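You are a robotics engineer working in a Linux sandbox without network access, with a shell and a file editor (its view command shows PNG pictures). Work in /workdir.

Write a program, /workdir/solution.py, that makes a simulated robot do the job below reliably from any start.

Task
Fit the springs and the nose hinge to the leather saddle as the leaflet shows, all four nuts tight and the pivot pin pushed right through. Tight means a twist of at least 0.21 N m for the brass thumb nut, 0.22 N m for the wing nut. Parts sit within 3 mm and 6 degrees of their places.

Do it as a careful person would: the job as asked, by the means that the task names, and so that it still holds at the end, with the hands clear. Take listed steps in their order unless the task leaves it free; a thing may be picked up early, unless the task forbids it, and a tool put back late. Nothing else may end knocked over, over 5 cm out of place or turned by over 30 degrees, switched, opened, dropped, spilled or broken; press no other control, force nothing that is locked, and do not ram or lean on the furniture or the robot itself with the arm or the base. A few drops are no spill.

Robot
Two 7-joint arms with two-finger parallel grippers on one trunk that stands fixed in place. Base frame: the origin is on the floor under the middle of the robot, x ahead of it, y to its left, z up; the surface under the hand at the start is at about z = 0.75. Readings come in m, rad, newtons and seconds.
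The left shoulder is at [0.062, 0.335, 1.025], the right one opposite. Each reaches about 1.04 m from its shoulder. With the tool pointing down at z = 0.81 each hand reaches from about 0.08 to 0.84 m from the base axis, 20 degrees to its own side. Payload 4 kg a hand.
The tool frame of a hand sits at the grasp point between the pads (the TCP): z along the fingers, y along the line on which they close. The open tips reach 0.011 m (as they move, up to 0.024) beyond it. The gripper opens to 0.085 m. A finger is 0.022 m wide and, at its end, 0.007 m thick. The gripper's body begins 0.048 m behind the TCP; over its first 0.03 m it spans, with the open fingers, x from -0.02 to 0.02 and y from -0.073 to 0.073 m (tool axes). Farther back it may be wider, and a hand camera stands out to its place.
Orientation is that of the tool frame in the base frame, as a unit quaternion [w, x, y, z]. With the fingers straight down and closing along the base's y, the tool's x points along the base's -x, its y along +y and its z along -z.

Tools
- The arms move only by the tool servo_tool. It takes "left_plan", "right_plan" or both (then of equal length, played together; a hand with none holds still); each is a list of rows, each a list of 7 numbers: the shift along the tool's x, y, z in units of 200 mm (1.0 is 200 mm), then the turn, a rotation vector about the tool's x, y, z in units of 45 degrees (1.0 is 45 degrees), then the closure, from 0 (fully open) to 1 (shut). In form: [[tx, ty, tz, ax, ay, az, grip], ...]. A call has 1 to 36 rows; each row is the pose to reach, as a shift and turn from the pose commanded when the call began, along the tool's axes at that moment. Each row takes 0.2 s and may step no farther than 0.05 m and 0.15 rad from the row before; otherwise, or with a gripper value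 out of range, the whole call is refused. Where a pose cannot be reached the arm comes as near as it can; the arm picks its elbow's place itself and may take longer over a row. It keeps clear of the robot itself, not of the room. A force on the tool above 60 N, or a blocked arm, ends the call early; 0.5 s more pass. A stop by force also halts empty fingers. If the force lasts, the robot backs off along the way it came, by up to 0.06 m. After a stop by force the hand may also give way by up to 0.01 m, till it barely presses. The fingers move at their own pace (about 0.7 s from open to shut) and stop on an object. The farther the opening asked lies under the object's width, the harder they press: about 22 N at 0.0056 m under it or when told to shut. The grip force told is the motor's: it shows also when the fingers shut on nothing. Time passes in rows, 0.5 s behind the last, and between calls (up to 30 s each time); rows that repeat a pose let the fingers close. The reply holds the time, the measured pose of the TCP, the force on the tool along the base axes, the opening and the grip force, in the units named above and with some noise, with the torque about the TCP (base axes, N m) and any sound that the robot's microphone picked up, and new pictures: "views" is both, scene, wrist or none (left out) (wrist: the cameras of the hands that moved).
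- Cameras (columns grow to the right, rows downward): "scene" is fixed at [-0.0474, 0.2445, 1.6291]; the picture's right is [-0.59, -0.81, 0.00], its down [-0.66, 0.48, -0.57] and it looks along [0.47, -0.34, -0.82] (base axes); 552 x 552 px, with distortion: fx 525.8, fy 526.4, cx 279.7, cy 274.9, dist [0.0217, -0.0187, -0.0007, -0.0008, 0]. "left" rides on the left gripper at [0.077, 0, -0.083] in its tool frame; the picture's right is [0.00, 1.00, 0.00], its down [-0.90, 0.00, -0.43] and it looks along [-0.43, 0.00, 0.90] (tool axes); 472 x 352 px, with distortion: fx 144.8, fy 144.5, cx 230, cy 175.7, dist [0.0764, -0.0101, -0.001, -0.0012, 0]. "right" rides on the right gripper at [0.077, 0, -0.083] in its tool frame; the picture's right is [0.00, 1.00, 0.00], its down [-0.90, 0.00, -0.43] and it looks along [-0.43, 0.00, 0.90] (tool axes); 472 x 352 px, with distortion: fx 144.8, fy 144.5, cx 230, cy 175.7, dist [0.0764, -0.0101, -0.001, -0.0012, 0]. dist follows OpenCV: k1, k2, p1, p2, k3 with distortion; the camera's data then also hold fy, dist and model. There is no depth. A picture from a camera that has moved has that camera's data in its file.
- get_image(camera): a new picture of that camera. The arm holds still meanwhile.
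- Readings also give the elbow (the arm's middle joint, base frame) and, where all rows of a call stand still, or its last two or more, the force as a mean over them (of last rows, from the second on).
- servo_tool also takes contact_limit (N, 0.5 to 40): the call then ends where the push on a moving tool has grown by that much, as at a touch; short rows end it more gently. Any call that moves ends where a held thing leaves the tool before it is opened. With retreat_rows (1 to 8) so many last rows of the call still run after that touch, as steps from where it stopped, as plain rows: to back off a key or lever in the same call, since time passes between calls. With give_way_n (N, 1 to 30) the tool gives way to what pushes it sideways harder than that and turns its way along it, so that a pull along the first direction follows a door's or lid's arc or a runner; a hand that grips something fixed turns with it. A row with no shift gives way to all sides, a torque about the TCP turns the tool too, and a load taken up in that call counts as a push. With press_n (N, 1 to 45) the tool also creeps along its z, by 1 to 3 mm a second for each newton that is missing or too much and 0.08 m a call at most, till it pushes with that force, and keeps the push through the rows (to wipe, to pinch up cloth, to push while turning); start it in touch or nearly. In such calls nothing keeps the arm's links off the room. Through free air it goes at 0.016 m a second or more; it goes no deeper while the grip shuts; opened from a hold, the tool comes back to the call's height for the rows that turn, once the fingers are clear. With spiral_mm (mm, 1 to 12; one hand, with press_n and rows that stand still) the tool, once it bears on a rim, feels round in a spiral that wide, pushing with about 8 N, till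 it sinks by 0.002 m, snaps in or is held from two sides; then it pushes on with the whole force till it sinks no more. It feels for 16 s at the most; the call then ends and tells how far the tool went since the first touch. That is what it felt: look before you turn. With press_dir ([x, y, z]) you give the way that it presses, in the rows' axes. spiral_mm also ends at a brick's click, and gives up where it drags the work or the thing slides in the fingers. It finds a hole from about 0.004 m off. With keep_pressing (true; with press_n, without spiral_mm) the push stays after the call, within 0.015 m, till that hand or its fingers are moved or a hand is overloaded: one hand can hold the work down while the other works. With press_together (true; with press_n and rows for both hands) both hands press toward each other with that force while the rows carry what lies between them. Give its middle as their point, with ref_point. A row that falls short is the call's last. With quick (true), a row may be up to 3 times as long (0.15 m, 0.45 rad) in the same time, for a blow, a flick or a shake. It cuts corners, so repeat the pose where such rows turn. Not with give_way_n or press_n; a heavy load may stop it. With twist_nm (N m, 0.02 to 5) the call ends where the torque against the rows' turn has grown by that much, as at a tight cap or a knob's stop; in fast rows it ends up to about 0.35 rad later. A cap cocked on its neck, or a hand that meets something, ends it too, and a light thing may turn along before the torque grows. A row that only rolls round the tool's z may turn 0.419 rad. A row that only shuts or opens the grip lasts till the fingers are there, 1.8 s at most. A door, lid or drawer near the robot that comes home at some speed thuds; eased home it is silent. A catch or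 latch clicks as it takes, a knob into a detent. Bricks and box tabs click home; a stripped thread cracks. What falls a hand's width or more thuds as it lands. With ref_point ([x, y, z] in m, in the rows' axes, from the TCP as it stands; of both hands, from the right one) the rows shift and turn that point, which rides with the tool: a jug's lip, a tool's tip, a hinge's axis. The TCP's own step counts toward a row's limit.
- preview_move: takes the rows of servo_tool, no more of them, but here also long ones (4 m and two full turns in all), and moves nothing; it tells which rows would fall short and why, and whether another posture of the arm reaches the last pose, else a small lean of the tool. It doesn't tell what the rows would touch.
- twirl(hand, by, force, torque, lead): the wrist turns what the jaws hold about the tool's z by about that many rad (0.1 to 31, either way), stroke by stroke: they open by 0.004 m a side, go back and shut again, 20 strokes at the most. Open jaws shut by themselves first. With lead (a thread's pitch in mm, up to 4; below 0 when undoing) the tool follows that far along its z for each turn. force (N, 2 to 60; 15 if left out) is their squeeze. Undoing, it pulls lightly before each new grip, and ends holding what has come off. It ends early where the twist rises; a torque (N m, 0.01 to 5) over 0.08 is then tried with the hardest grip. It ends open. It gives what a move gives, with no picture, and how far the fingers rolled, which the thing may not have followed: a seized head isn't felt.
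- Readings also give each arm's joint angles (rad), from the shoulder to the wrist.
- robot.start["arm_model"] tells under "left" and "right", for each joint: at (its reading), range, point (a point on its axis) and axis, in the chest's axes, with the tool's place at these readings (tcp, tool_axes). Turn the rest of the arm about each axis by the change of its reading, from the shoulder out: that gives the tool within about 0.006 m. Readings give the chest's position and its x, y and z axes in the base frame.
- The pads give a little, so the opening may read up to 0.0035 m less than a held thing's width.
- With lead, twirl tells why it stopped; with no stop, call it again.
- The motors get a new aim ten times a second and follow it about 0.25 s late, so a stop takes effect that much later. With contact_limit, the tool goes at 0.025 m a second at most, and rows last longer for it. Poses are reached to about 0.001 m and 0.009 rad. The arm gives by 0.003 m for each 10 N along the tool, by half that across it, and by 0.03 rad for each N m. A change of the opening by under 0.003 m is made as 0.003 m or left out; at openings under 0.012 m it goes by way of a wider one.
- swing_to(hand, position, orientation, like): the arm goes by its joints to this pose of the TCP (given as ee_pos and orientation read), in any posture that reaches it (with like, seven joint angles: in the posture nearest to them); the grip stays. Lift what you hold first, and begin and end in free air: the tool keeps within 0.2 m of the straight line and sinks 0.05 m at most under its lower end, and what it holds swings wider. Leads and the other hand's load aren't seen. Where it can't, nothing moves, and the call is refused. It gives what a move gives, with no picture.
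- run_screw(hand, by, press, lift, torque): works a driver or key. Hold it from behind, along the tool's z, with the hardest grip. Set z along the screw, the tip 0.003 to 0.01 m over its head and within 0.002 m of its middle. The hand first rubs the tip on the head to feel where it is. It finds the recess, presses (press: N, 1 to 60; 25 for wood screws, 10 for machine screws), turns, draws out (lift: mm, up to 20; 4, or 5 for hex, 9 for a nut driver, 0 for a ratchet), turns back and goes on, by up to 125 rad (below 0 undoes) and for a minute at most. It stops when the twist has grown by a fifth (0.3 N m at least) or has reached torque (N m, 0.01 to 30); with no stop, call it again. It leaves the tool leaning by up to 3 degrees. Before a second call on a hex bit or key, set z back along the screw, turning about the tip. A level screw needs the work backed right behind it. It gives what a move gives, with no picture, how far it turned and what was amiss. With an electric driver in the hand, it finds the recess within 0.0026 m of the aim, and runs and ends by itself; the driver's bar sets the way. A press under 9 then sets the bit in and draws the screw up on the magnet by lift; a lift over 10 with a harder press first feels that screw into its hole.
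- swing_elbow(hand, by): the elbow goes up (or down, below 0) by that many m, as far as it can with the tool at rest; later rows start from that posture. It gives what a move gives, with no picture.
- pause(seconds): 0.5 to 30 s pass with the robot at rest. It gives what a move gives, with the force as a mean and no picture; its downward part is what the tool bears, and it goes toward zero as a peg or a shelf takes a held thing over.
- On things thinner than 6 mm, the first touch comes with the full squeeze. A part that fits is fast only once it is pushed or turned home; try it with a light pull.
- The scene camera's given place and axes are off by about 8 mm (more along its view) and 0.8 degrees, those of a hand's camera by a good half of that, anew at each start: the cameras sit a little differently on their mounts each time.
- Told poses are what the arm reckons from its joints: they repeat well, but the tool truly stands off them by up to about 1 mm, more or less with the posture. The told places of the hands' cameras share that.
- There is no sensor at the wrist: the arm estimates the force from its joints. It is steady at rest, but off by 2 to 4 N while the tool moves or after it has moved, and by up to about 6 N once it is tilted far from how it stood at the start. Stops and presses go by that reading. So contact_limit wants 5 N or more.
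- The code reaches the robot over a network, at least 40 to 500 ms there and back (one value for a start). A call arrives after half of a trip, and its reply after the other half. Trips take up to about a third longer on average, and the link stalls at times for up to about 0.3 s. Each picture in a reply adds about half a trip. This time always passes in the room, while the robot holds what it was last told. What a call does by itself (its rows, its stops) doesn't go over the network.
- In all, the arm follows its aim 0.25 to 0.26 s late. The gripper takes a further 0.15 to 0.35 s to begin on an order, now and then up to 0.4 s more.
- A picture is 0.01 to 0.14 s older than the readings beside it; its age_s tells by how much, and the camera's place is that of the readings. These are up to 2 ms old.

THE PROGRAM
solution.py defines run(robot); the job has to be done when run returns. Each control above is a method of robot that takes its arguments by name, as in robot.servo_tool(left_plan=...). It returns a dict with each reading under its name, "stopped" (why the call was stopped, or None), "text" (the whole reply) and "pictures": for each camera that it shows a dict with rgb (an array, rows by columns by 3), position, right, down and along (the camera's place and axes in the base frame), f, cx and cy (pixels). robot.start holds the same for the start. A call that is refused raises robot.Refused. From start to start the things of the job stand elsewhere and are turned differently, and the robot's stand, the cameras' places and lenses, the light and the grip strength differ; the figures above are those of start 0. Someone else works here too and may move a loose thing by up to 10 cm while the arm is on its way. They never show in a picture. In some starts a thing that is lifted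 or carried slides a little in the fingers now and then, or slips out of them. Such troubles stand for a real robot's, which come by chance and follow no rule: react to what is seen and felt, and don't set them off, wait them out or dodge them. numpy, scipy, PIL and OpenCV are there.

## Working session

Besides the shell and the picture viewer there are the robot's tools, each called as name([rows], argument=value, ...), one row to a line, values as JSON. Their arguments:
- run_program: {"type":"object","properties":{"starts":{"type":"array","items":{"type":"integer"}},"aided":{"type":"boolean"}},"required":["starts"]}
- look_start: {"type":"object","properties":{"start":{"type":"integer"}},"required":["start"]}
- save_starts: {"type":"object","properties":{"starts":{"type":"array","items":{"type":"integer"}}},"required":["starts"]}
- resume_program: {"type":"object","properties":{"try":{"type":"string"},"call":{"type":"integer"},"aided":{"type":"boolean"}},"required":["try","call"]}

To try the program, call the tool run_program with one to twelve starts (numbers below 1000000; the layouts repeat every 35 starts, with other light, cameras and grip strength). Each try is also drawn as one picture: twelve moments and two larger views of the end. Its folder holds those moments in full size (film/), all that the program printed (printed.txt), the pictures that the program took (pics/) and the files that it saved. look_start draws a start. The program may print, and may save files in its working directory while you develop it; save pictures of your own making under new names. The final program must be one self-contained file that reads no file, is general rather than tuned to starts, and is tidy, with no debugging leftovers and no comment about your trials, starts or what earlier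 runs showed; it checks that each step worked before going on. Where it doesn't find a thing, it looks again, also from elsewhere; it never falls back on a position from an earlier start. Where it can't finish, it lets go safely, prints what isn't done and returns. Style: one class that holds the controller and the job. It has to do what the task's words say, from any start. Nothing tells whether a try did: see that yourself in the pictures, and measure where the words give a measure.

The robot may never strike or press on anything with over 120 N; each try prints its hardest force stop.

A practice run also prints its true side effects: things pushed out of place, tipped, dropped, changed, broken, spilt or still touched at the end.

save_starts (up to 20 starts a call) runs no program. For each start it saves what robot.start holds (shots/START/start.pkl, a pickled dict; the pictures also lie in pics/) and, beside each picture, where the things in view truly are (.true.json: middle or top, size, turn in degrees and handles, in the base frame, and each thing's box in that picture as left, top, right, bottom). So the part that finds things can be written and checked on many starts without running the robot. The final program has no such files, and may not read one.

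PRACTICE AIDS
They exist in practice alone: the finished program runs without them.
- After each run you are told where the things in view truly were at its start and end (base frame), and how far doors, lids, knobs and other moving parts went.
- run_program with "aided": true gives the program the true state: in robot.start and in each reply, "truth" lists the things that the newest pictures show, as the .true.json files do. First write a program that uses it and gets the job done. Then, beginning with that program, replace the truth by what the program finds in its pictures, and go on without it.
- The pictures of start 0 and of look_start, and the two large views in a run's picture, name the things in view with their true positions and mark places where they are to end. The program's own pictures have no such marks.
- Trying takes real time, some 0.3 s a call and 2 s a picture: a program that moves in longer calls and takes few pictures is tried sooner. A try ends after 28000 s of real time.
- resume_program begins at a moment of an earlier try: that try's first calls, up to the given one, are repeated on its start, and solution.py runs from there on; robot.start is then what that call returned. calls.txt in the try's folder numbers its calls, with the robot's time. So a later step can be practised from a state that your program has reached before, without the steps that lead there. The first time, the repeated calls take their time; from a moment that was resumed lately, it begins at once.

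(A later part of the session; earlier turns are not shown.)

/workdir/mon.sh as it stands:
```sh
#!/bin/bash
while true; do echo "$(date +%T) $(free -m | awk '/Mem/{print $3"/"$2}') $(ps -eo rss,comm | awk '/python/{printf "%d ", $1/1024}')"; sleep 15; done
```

run_program(starts=[39,41,45,54,58,66,2,22,5,14], aided=true)

```text
start 39: the program ran to its end; ended at 2110 s after 867 calls; force stops 0; side effects: none; picture: runs/034_start39/film.png
truly, at the start (base frame, m): coil spring middle [0.74, 0.218, 0.769], turned 22.0 degrees; spring cup middle [0.408, 0.431, 0.767], turned 155.0 degrees; thick leather washer middle [0.51, 0.331, 0.77], turned -88.0 degrees; coil spring middle [0.795, 0.304, 0.784], turned 108.0 degrees; spring cup middle [0.568, 0.535, 0.757], turned -144.0 degrees; thick leather washer middle [0.513, 0.266, 0.77], turned -88.0 degrees; spring cross bar middle [0.634, -0.448, 0.771], turned -144.0 degrees; thick leather washer middle [0.446, 0.329, 0.77], turned -88.0 degrees; hinge spacer middle [0.592, 0.343, 0.765], turned 164.0 degrees; thick leather washer middle [0.448, 0.264, 0.77], turned -88.0 degrees; hinge spacer middle [0.543, 0.188, 0.755], turned -88.0 degrees; nose hinge middle [0.531, -0.314, 0.782], turned -79.0 degrees; pivot block middle [0.56, -0.192, 0.787], turned 42.0 degrees; pivot pin middle [0.653, -0.235, 0.78], turned -79.0 degrees; brass thumb nut middle [0.663, 0.423, 0.767], turned -38.0 degrees; brass thumb nut middle [0.575, 0.41, 0.767], turned -88.0 degrees
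truly, at the end (base frame, m): coil spring middle [0.655, -0.046, 0.833], turned -31.0 degrees; spring cup middle [0.655, -0.046, 0.868], turned -151.0 degrees; thick leather washer middle [0.655, -0.046, 0.878], turned -105.0 degrees; coil spring middle [0.656, 0.105, 0.833], turned 96.0 degrees; spring cup middle [0.656, 0.105, 0.868], turned 168.0 degrees; thick leather washer middle [0.577, 0.029, 0.799], turned -162.0 degrees; spring cross bar middle [0.656, 0.03, 0.897], turned 90.0 degrees; thick leather washer middle [0.521, 0.029, 0.799], turned -102.0 degrees; nose hinge middle [0.522, 0.03, 0.827], turned -91.0 degrees; pivot block middle [0.467, 0.031, 0.844], turned 89.0 degrees; pivot pin middle [0.467, 0.025, 0.828], turned -91.0 degrees; brass thumb nut middle [0.662, 0.423, 0.767], turned -38.0 degrees; brass thumb nut middle [0.655, -0.045, 0.894], turned -110.0 degrees; wing nut middle [0.521, 0.03, 0.828], turned 45.0 degrees; wing nut middle [0.577, 0.03, 0.828], turned -49.0 degrees; leather saddle middle [0.583, 0.03, 0.824], turned -90.0 degrees
solution.py:1140: RuntimeWarning: invalid value encountered in scalar multiply
  yield cost + tilt_cost(pick) + 20 * (not hold.sure) + rolls * (4 * height / MM + tilt_cost(pick) * 3), hold, pick, grasp

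start 41: the program ran to its end; ended at 2702 s after 1234 calls; force stops 0; side effects: none; picture: runs/034_start41/film.png
truly, at the start (base frame, m): coil spring middle [0.813, 0.065, 0.784], turned -52.0 degrees; spring cup middle [0.553, 0.355, 0.757], turned -27.0 degrees; thick leather washer middle [0.59, 0.17, 0.77], turned -90.0 degrees; coil spring middle [0.819, 0.139, 0.784], turned -96.0 degrees; spring cup middle [0.647, 0.109, 0.767], turned -48.0 degrees; thick leather washer middle [0.59, 0.105, 0.77], turned -90.0 degrees; spring cross bar middle [0.759, -0.528, 0.77], turned -179.0 degrees; thick leather washer middle [0.525, 0.17, 0.77], turned -90.0 degrees; hinge spacer middle [0.757, 0.17, 0.765], turned -125.0 degrees; thick leather washer middle [0.525, 0.105, 0.77], turned -90.0 degrees; hinge spacer middle [0.441, -0.002, 0.755], turned -6.0 degrees; nose hinge middle [0.612, -0.409, 0.782], turned -91.0 degrees; pivot block middle [0.595, -0.566, 0.762], turned 7.0 degrees; pivot pin middle [0.747, -0.357, 0.78], turned -91.0 degrees; brass thumb nut middle [0.836, 0.267, 0.757], turned -23.0 degrees; brass thumb nut middle [0.657, 0.247, 0.767], turned -90.0 degrees
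truly, at the end (base frame, m): coil spring middle [0.709, -0.191, 0.833], turned -13.0 degrees; spring cup middle [0.705, -0.041, 0.868], turned 143.0 degrees; thick leather washer middle [0.711, -0.191, 0.878], turned -83.0 degrees; coil spring middle [0.705, -0.042, 0.833], turned -100.0 degrees; spring cup middle [0.71, -0.192, 0.868], turned -39.0 degrees; thick leather washer middle [0.63, -0.119, 0.799], turned -70.0 degrees; spring cross bar middle [0.709, -0.117, 0.897], turned -88.0 degrees; thick leather washer middle [0.705, -0.042, 0.878], turned -131.0 degrees; thick leather washer middle [0.574, -0.121, 0.799], turned -157.0 degrees; hinge spacer middle [0.63, -0.119, 0.807], turned -22.0 degrees; nose hinge middle [0.575, -0.121, 0.827], turned -89.0 degrees; pivot block middle [0.52, -0.123, 0.844], turned -89.0 degrees; pivot pin middle [0.52, -0.13, 0.829], turned -89.0 degrees; brass thumb nut middle [0.836, 0.267, 0.757], turned -23.0 degrees; brass thumb nut middle [0.71, -0.192, 0.894], turned -166.0 degrees; wing nut middle [0.574, -0.121, 0.828], turned -169.0 degrees
solution.py:1140: RuntimeWarning: invalid value encountered in scalar multiply
  yield cost + tilt_cost(pick) + 20 * (not hold.sure) + rolls * (4 * height / MM + tilt_cost(pick) * 3), hold, pick, grasp

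start 45: the program ran to its end; ended at 292 s after 115 calls; force stops 0; side effects: none; picture: runs/034_start45/film.png
truly, at the start (base frame, m): coil spring middle [0.788, 0.132, 0.784], turned -74.0 degrees; spring cup middle [0.743, 0.335, 0.757], turned -168.0 degrees; thick leather washer middle [0.521, 0.149, 0.77], turned -93.0 degrees; coil spring middle [0.749, 0.213, 0.784], turned 67.0 degrees; spring cup middle [0.41, 0.213, 0.762], turned 65.0 degrees; thick leather washer middle [0.517, 0.084, 0.77], turned -93.0 degrees; spring cross bar middle [0.602, -0.577, 0.772], turned -129.0 degrees; thick leather washer middle [0.456, 0.153, 0.77], turned -93.0 degrees; hinge spacer middle [0.617, 0.297, 0.755], turned -1.0 degrees; thick leather washer middle [0.453, 0.088, 0.77], turned -93.0 degrees; hinge spacer middle [0.704, 0.262, 0.758], turned -179.0 degrees; nose hinge middle [0.514, -0.422, 0.782], turned -87.0 degrees; pivot block middle [0.769, -0.231, 0.777], turned 116.0 degrees; pivot pin middle [0.646, -0.361, 0.78], turned -87.0 degrees; brass thumb nut middle [0.66, 0.218, 0.767], turned -93.0 degrees; brass thumb nut middle [0.592, 0.222, 0.767], turned -93.0 degrees
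truly, at the end (base frame, m): coil spring middle [0.788, 0.132, 0.784], turned -74.0 degrees; spring cup middle [0.743, 0.335, 0.757], turned -168.0 degrees; thick leather washer middle [0.521, 0.149, 0.77], turned -93.0 degrees; coil spring middle [0.749, 0.213, 0.784], turned 67.0 degrees; spring cup middle [0.41, 0.213, 0.762], turned 65.0 degrees; thick leather washer middle [0.577, -0.12, 0.799], turned -112.0 degrees; spring cross bar middle [0.602, -0.577, 0.772], turned -129.0 degrees; thick leather washer middle [0.456, 0.153, 0.77], turned -93.0 degrees; hinge spacer middle [0.617, 0.297, 0.755], turned -1.0 degrees; thick leather washer middle [0.521, -0.121, 0.799], turned -79.0 degrees; hinge spacer middle [0.704, 0.262, 0.758], turned -179.0 degrees; nose hinge middle [0.514, -0.422, 0.782], turned -87.0 degrees; pivot block middle [0.769, -0.231, 0.777], turned 116.0 degrees; pivot pin middle [0.646, -0.361, 0.78], turned -87.0 degrees; brass thumb nut middle [0.66, 0.218, 0.767], turned -93.0 degrees; brass thumb nut middle [0.592, 0.222, 0.767], turned -93.0 degrees

start 54: the program ran to its end; ended at 1047 s after 496 calls; force stops 0; side effects: none; picture: runs/034_start54/film.png
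truly, at the start (base frame, m): coil spring middle [0.743, 0.076, 0.784], turned 103.0 degrees; spring cup middle [0.374, 0.227, 0.757], turned 128.0 degrees; thick leather washer middle [0.54, 0.17, 0.77], turned -90.0 degrees; coil spring middle [0.786, 0.181, 0.784], turned -75.0 degrees; spring cup middle [0.677, 0.187, 0.767], turned -117.0 degrees; thick leather washer middle [0.54, 0.105, 0.77], turned -90.0 degrees; spring cross bar middle [0.68, -0.492, 0.784], turned -172.0 degrees; thick leather washer middle [0.475, 0.17, 0.77], turned -90.0 degrees; hinge spacer middle [0.711, 0.347, 0.755], turned -127.0 degrees; thick leather washer middle [0.475, 0.105, 0.77], turned -90.0 degrees; hinge spacer middle [0.436, 0.141, 0.765], turned 80.0 degrees; nose hinge middle [0.516, -0.441, 0.78], turned -173.0 degrees; pivot block middle [0.612, -0.588, 0.777], turned 66.0 degrees; pivot pin middle [0.693, -0.353, 0.78], turned -81.0 degrees; brass thumb nut middle [0.675, 0.247, 0.767], turned -90.0 degrees; brass thumb nut middle [0.566, 0.244, 0.767], turned 128.0 degrees
truly, at the end (base frame, m): coil spring middle [0.743, 0.076, 0.784], turned 103.0 degrees; spring cup middle [0.374, 0.227, 0.757], turned 128.0 degrees; thick leather washer middle [0.54, 0.17, 0.77], turned -90.0 degrees; coil spring middle [0.786, 0.181, 0.784], turned -75.0 degrees; spring cup middle [0.677, 0.187, 0.767], turned -117.0 degrees; thick leather washer middle [0.576, -0.12, 0.799], turned -89.0 degrees; spring cross bar middle [0.68, -0.492, 0.784], turned -172.0 degrees; thick leather washer middle [0.475, 0.17, 0.77], turned -90.0 degrees; hinge spacer middle [0.521, -0.12, 0.807], turned -139.0 degrees; thick leather washer middle [0.521, -0.12, 0.799], turned -126.0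 degrees; hinge spacer middle [0.577, -0.12, 0.807], turned 85.0 degrees; nose hinge middle [0.516, -0.441, 0.78], turned -172.0 degrees; pivot block middle [0.612, -0.588, 0.777], turned 66.0 degrees; pivot pin middle [0.693, -0.353, 0.78], turned -81.0 degrees; brass thumb nut middle [0.675, 0.247, 0.767], turned -90.0 degrees; brass thumb nut middle [0.566, 0.244, 0.767], turned 128.0 degrees

start 58: the program ran to its end; ended at 5386 s after 3057 calls; force stops 0; side effects: seat block is still touched; picture: runs/034_start58/film.png
truly, at the start (base frame, m): coil spring middle [0.78, 0.008, 0.784], turned -74.0 degrees; spring cup middle [0.404, 0.245, 0.757], turned -159.0 degrees; thick leather washer middle [0.54, 0.17, 0.77], turned -90.0 degrees; coil spring middle [0.675, 0.125, 0.794], turned 32.0 degrees; spring cup middle [0.763, 0.097, 0.757], turned -173.0 degrees; thick leather washer middle [0.54, 0.105, 0.77], turned -90.0 degrees; spring cross bar middle [0.614, -0.582, 0.773], turned -3.0 degrees; thick leather washer middle [0.475, 0.17, 0.77], turned -90.0 degrees; hinge spacer middle [0.424, 0.072, 0.755], turned -21.0 degrees; thick leather washer middle [0.475, 0.105, 0.77], turned -90.0 degrees; hinge spacer middle [0.463, 0.331, 0.755], turned -30.0 degrees; nose hinge middle [0.563, -0.473, 0.782], turned -77.0 degrees; pivot block middle [0.673, -0.282, 0.777], turned 109.0 degrees; pivot pin middle [0.682, -0.391, 0.78], turned -77.0 degrees; brass thumb nut middle [0.725, 0.235, 0.761], turned -97.0 degrees; brass thumb nut middle [0.559, 0.219, 0.767], turned 38.0 degrees
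truly, at the end (base frame, m): coil spring middle [0.78, 0.008, 0.784], turned -74.0 degrees; thick leather washer middle [0.54, 0.17, 0.77], turned -90.0 degrees; coil spring middle [0.675, 0.125, 0.794], turned 32.0 degrees; spring cup middle [0.763, 0.097, 0.757], turned -173.0 degrees; thick leather washer middle [0.578, -0.12, 0.799], turned -58.0 degrees; spring cross bar middle [0.615, -0.583, 0.773], turned -3.0 degrees; thick leather washer middle [0.475, 0.17, 0.77], turned -90.0 degrees; hinge spacer middle [0.577, -0.121, 0.807], turned -24.0 degrees; thick leather washer middle [0.522, -0.121, 0.799], turned 176.0 degrees; hinge spacer middle [0.522, -0.121, 0.807], turned -43.0 degrees; nose hinge middle [0.523, -0.12, 0.827], turned -91.0 degrees; pivot block middle [0.453, -0.119, 0.865], turned 89.0 degrees; pivot pin middle [0.682, -0.391, 0.78], turned -78.0 degrees; brass thumb nut middle [0.725, 0.235, 0.761], turned -97.0 degrees; brass thumb nut middle [0.559, 0.219, 0.767], turned 38.0 degrees; wing nut middle [0.521, -0.121, 0.828], turned -156.0 degrees

start 66: the program ran to its end; ended at 2013 s after 413 calls; force stops 0; side effects: none; picture: runs/034_start66/film.png
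truly, at the start (base frame, m): coil spring middle [0.708, 0.153, 0.768], turned 86.0 degrees; spring cup middle [0.347, 0.145, 0.757], turned 1.0 degrees; thick leather washer middle [0.49, 0.22, 0.77], turned -90.0 degrees; coil spring middle [0.643, 0.227, 0.794], turned 43.0 degrees; spring cup middle [0.727, 0.089, 0.757], turned 78.0 degrees; thick leather washer middle [0.49, 0.155, 0.77], turned -90.0 degrees; spring cross bar middle [0.544, -0.424, 0.784], turned -4.0 degrees; thick leather washer middle [0.425, 0.22, 0.77], turned -90.0 degrees; hinge spacer middle [0.588, 0.351, 0.758], turned 174.0 degrees; thick leather washer middle [0.425, 0.155, 0.77], turned -90.0 degrees; hinge spacer middle [0.786, 0.314, 0.755], turned -130.0 degrees; nose hinge middle [0.504, -0.357, 0.782], turned -94.0 degrees; pivot block middle [0.595, -0.542, 0.777], turned 12.0 degrees; pivot pin middle [0.642, -0.311, 0.78], turned -94.0 degrees; brass thumb nut middle [0.709, 0.312, 0.757], turned -52.0 degrees; brass thumb nut middle [0.513, 0.299, 0.767], turned -73.0 degrees
truly, at the end (base frame, m): coil spring middle [0.708, 0.153, 0.768], turned 86.0 degrees; spring cup middle [0.347, 0.145, 0.757], turned 1.0 degrees; thick leather washer middle [0.49, 0.22, 0.77], turned -90.0 degrees; coil spring middle [0.643, 0.227, 0.794], turned 43.0 degrees; spring cup middle [0.727, 0.089, 0.757], turned 78.0 degrees; thick leather washer middle [0.527, -0.07, 0.799], turned -139.0 degrees; spring cross bar middle [0.544, -0.424, 0.784], turned -4.0 degrees; thick leather washer middle [0.425, 0.22, 0.77], turned -90.0 degrees; hinge spacer middle [0.588, 0.351, 0.758], turned 174.0 degrees; thick leather washer middle [0.471, -0.07, 0.799], turned 170.0 degrees;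 hinge spacer middle [0.786, 0.314, 0.755], turned -130.0 degrees; nose hinge middle [0.504, -0.357, 0.782], turned -94.0 degrees; pivot block middle [0.595, -0.542, 0.777], turned 12.0 degrees; pivot pin middle [0.642, -0.311, 0.78], turned -94.0 degrees; brass thumb nut middle [0.734, 0.271, 0.757], turned -47.0 degrees; brass thumb nut middle [0.513, 0.299, 0.767], turned -73.0 degrees
solution.py:1140: RuntimeWarning: invalid value encountered in scalar multiply
  yield cost + tilt_cost(pick) + 20 * (not hold.sure) + rolls * (4 * height / MM + tilt_cost(pick) * 3), hold, pick, grasp

start 2: the program ran to its end; ended at 2316 s after 948 calls; force stops 0; side effects: none; picture: runs/034_start2/film.png
truly, at the start (base frame, m): coil spring middle [0.57, 0.229, 0.794], turned 14.0 degrees; spring cup middle [0.322, 0.376, 0.757], turned -40.0 degrees; thick leather washer middle [0.438, 0.205, 0.77], turned -89.0 degrees; coil spring middle [0.67, 0.25, 0.784], turned 25.0 degrees; spring cup middle [0.563, 0.12, 0.767], turned -53.0 degrees; thick leather washer middle [0.439, 0.14, 0.77], turned -89.0 degrees; spring cross bar middle [0.572, -0.505, 0.77], turned 5.0 degrees; thick leather washer middle [0.373, 0.204, 0.77], turned -89.0 degrees; hinge spacer middle [0.498, 0.376, 0.755], turned -139.0 degrees; thick leather washer middle [0.374, 0.139, 0.77], turned -89.0 degrees; hinge spacer middle [0.659, 0.137, 0.755], turned -172.0 degrees; nose hinge middle [0.509, -0.394, 0.782], turned -85.0 degrees; pivot block middle [0.694, -0.2, 0.777], turned -103.0 degrees; pivot pin middle [0.639, -0.328, 0.78], turned -85.0 degrees; brass thumb nut middle [0.571, 0.284, 0.767], turned -89.0 degrees; brass thumb nut middle [0.503, 0.283,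 0.767], turned -89.0 degrees
truly, at the end (base frame, m): coil spring middle [0.555, -0.146, 0.833], turned 14.0 degrees; coil spring middle [0.554, 0.005, 0.833], turned 24.0 degrees; spring cup middle [0.555, -0.145, 0.868], turned -45.0 degrees; spring cross bar middle [0.556, -0.071, 0.897], turned 90.0 degrees; nose hinge middle [0.422, -0.07, 0.827], turned -92.0 degrees; pivot block middle [0.367, -0.068, 0.844], turned -90.0 degrees; pivot pin middle [0.367, -0.073, 0.829], turned -92.0 degrees; brass thumb nut middle [0.555, -0.145, 0.894], turned -57.0 degrees; brass thumb nut middle [0.503, 0.283, 0.767], turned -89.0 degrees; wing nut middle [0.421, -0.07, 0.828], turned -176.0 degrees; wing nut middle [0.477, -0.07, 0.828], turned -57.0 degrees; leather saddle middle [0.483, -0.07, 0.824], turned -90.0 degrees; rib board middle [0.543, -0.382, 0.765], turned -85.0 degrees; leaflet middle [0.828, -0.033, 0.883], turned -92.0 degrees; peg board middle [0.473, 0.21, 0.76], turned -89.0 degrees
solution.py:1140: RuntimeWarning: invalid value encountered in scalar multiply
  yield cost + tilt_cost(pick) + 20 * (not hold.sure) + rolls * (4 * height / MM + tilt_cost(pick) * 3), hold, pick, grasp

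start 22: the program ran to its end; ended at 1613 s after 707 calls; force stops 0; side effects: none; picture: runs/034_start22/film.png
truly, at the start (base frame, m): coil spring middle [0.739, 0.044, 0.794], turned 120.0 degrees; spring cup middle [0.642, 0.0, 0.762], turned -95.0 degrees; thick leather washer middle [0.572, 0.11, 0.77], turned -87.0 degrees; coil spring middle [0.87, 0.118, 0.784], turned 12.0 degrees; spring cup middle [0.662, 0.283, 0.757], turned -3.0 degrees; thick leather washer middle [0.575, 0.045, 0.77], turned -87.0 degrees; spring cross bar middle [0.661, -0.656, 0.771], turned -44.0 degrees; thick leather washer middle [0.507, 0.107, 0.77], turned -87.0 degrees; hinge spacer middle [0.445, -0.068, 0.755], turned -134.0 degrees; thick leather washer middle [0.51, 0.042, 0.77], turned -87.0 degrees; hinge spacer middle [0.807, 0.121, 0.755], turned 47.0 degrees; nose hinge middle [0.635, -0.49, 0.782], turned -106.0 degrees; pivot block middle [0.464, -0.437, 0.777], turned -58.0 degrees; pivot pin middle [0.779, -0.475, 0.78], turned -106.0 degrees; brass thumb nut middle [0.703, 0.194, 0.767], turned -87.0 degrees; brass thumb nut middle [0.635, 0.19, 0.767], turned -87.0 degrees
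truly, at the end (base frame, m): coil spring middle [0.739, 0.044, 0.794], turned 120.0 degrees; spring cup middle [0.642, 0.0, 0.762], turned -95.0 degrees; thick leather washer middle [0.572, 0.11, 0.77], turned -87.0 degrees; coil spring middle [0.87, 0.118, 0.784], turned 12.0 degrees; spring cup middle [0.662, 0.283, 0.757], turned -3.0 degrees; thick leather washer middle [0.627, -0.17, 0.799], turned -73.0 degrees; spring cross bar middle [0.661, -0.656, 0.771], turned -44.0 degrees; thick leather washer middle [0.507, 0.107, 0.77], turned -87.0 degrees; hinge spacer middle [0.627, -0.171, 0.807], turned -143.0 degrees; thick leather washer middle [0.571, -0.17, 0.799], turned -109.0 degrees; hinge spacer middle [0.571, -0.17, 0.807], turned 40.0 degrees; nose hinge middle [0.572, -0.17, 0.827], turned -91.0 degrees; pivot block middle [0.464, -0.437, 0.777], turned -58.0 degrees; pivot pin middle [0.779, -0.475, 0.78], turned -106.0 degrees; brass thumb nut middle [0.703, 0.194, 0.767], turned -87.0 degrees; brass thumb nut middle [0.635, 0.19, 0.767], turned -87.0 degrees

start 5: the program ran to its end; ended at 287 s after 108 calls; force stops 0; side effects: none; picture: runs/034_start5/film.png
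truly, at the start (base frame, m): coil spring middle [0.625, 0.155, 0.794], turned -90.0 degrees; spring cup middle [0.359, 0.317, 0.757], turned -97.0 degrees; thick leather washer middle [0.49, 0.22, 0.77], turned -90.0 degrees; coil spring middle [0.825, 0.113, 0.784], turned -99.0 degrees; spring cup middle [0.763, 0.087, 0.757], turned -87.0 degrees; thick leather washer middle [0.49, 0.155, 0.77], turned -90.0 degrees; spring cross bar middle [0.594, -0.517, 0.766], turned -3.0 degrees; thick leather washer middle [0.425, 0.22, 0.77], turned -90.0 degrees; hinge spacer middle [0.626, 0.345, 0.758], turned 1.0 degrees; thick leather washer middle [0.425, 0.155, 0.77], turned -90.0 degrees; hinge spacer middle [0.674, 0.208, 0.758], turned 87.0 degrees; nose hinge middle [0.469, -0.408, 0.782], turned 74.0 degrees; pivot block middle [0.585, -0.233, 0.777], turned 38.0 degrees; pivot pin middle [0.647, -0.325, 0.78], turned -90.0 degrees; brass thumb nut middle [0.625, 0.297, 0.767], turned -90.0 degrees; brass thumb nut middle [0.557, 0.297, 0.767], turned -90.0 degrees
truly, at the end (base frame, m): coil spring middle [0.625, 0.155, 0.794], turned -90.0 degrees; spring cup middle [0.359, 0.317, 0.757], turned -97.0 degrees; thick leather washer middle [0.49, 0.22, 0.77], turned -90.0 degrees; coil spring middle [0.825, 0.113, 0.784], turned -99.0 degrees; spring cup middle [0.763, 0.087, 0.757], turned -87.0 degrees; thick leather washer middle [0.527, -0.07, 0.799], turned -95.0 degrees; spring cross bar middle [0.594, -0.517, 0.766], turned -3.0 degrees; thick leather washer middle [0.425, 0.22, 0.77], turned -90.0 degrees; hinge spacer middle [0.626, 0.345, 0.758], turned 1.0 degrees; thick leather washer middle [0.471, -0.07, 0.799], turned -105.0 degrees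; hinge spacer middle [0.674, 0.208, 0.758], turned 87.0 degrees; nose hinge middle [0.469, -0.408, 0.782], turned 74.0 degrees; pivot block middle [0.585, -0.233, 0.777], turned 38.0 degrees; pivot pin middle [0.647, -0.325, 0.78], turned -90.0 degrees; brass thumb nut middle [0.625, 0.297, 0.767], turned -90.0 degrees; brass thumb nut middle [0.557, 0.297, 0.767], turned -90.0 degrees
solution.py:1140: RuntimeWarning: invalid value encountered in scalar multiply
  yield cost + tilt_cost(pick) + 20 * (not hold.sure) + rolls * (4 * height / MM + tilt_cost(pick) * 3), hold, pick, grasp

start 14: the program ran to its end; ended at 2492 s after 961 calls; force stops 0; side effects: none; picture: runs/034_start14/film.png
truly, at the start (base frame, m): coil spring middle [0.709, 0.121, 0.784], turned 161.0 degrees; spring cup middle [0.476, 0.331, 0.757], turned 106.0 degrees; thick leather washer middle [0.49, 0.17, 0.77], turned -90.0 degrees; coil spring middle [0.652, 0.181, 0.794], turned 5.0 degrees; spring cup middle [0.367, 0.218, 0.758], turned 178.0 degrees; thick leather washer middle [0.49, 0.105, 0.77], turned -90.0 degrees; spring cross bar middle [0.63, -0.539, 0.776], turned -78.0 degrees; thick leather washer middle [0.425, 0.17, 0.77], turned -90.0 degrees; hinge spacer middle [0.355, 0.145, 0.755], turned -153.0 degrees; thick leather washer middle [0.425, 0.105, 0.77], turned -90.0 degrees; hinge spacer middle [0.593, 0.342, 0.755], turned 54.0 degrees; nose hinge middle [0.49, -0.432, 0.782], turned -92.0 degrees; pivot block middle [0.84, -0.338, 0.777], turned 131.0 degrees; pivot pin middle [0.626, -0.382, 0.78], turned -92.0 degrees; brass thumb nut middle [0.625, 0.247, 0.767], turned -90.0 degrees; brass thumb nut middle [0.557, 0.247,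 0.767], turned -90.0 degrees
truly, at the end (base frame, m): coil spring middle [0.604, -0.196, 0.833], turned 36.0 degrees; spring cup middle [0.604, -0.046, 0.868], turned 111.0 degrees; coil spring middle [0.604, -0.045, 0.833], turned 9.0 degrees; spring cup middle [0.604, -0.196, 0.868], turned -90.0 degrees; spring cross bar middle [0.605, -0.121, 0.897], turned -90.0 degrees; thick leather washer middle [0.471, -0.121, 0.799], turned -178.0 degrees; nose hinge middle [0.471, -0.121, 0.827], turned -91.0 degrees; pivot block middle [0.416, -0.121, 0.844], turned -90.0 degrees; pivot pin middle [0.416, -0.126, 0.828], turned -90.0 degrees; brass thumb nut middle [0.604, -0.196, 0.894], turned 142.0 degrees; brass thumb nut middle [0.557, 0.247, 0.767], turned -90.0 degrees; wing nut middle [0.47, -0.121, 0.828], turned 19.0 degrees; wing nut middle [0.526, -0.121, 0.828], turned -24.0 degrees; leather saddle middle [0.532, -0.121, 0.824], turned -90.0 degrees; leaflet middle [0.842, -0.067, 0.883], turned -85.0 degrees; rib board middle [0.525, -0.423, 0.765], turned -92.0 degrees
solution.py:1140: RuntimeWarning: invalid value encountered in scalar multiply
  yield cost + tilt_cost(pick) + 20 * (not hold.sure) + rolls * (4 * height / MM + tilt_cost(pick) * 3), hold, pick, grasp
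```

```bash
cd /workdir; pkill -f mon.sh; tail -3 /tmp/mon.log; wc -l src/*.py tail.py
```

```text
01:04:33 305/3984 20 
01:04:48 304/3984 20 
01:05:03 305/3984 20 
   212 src/a_geom.py
   145 src/b_parts.py
   150 src/c_arm.py
   501 src/d_vision.py
   234 src/e_plan.py
   600 src/f_job.py
    89 tail.py
  1931 total
```

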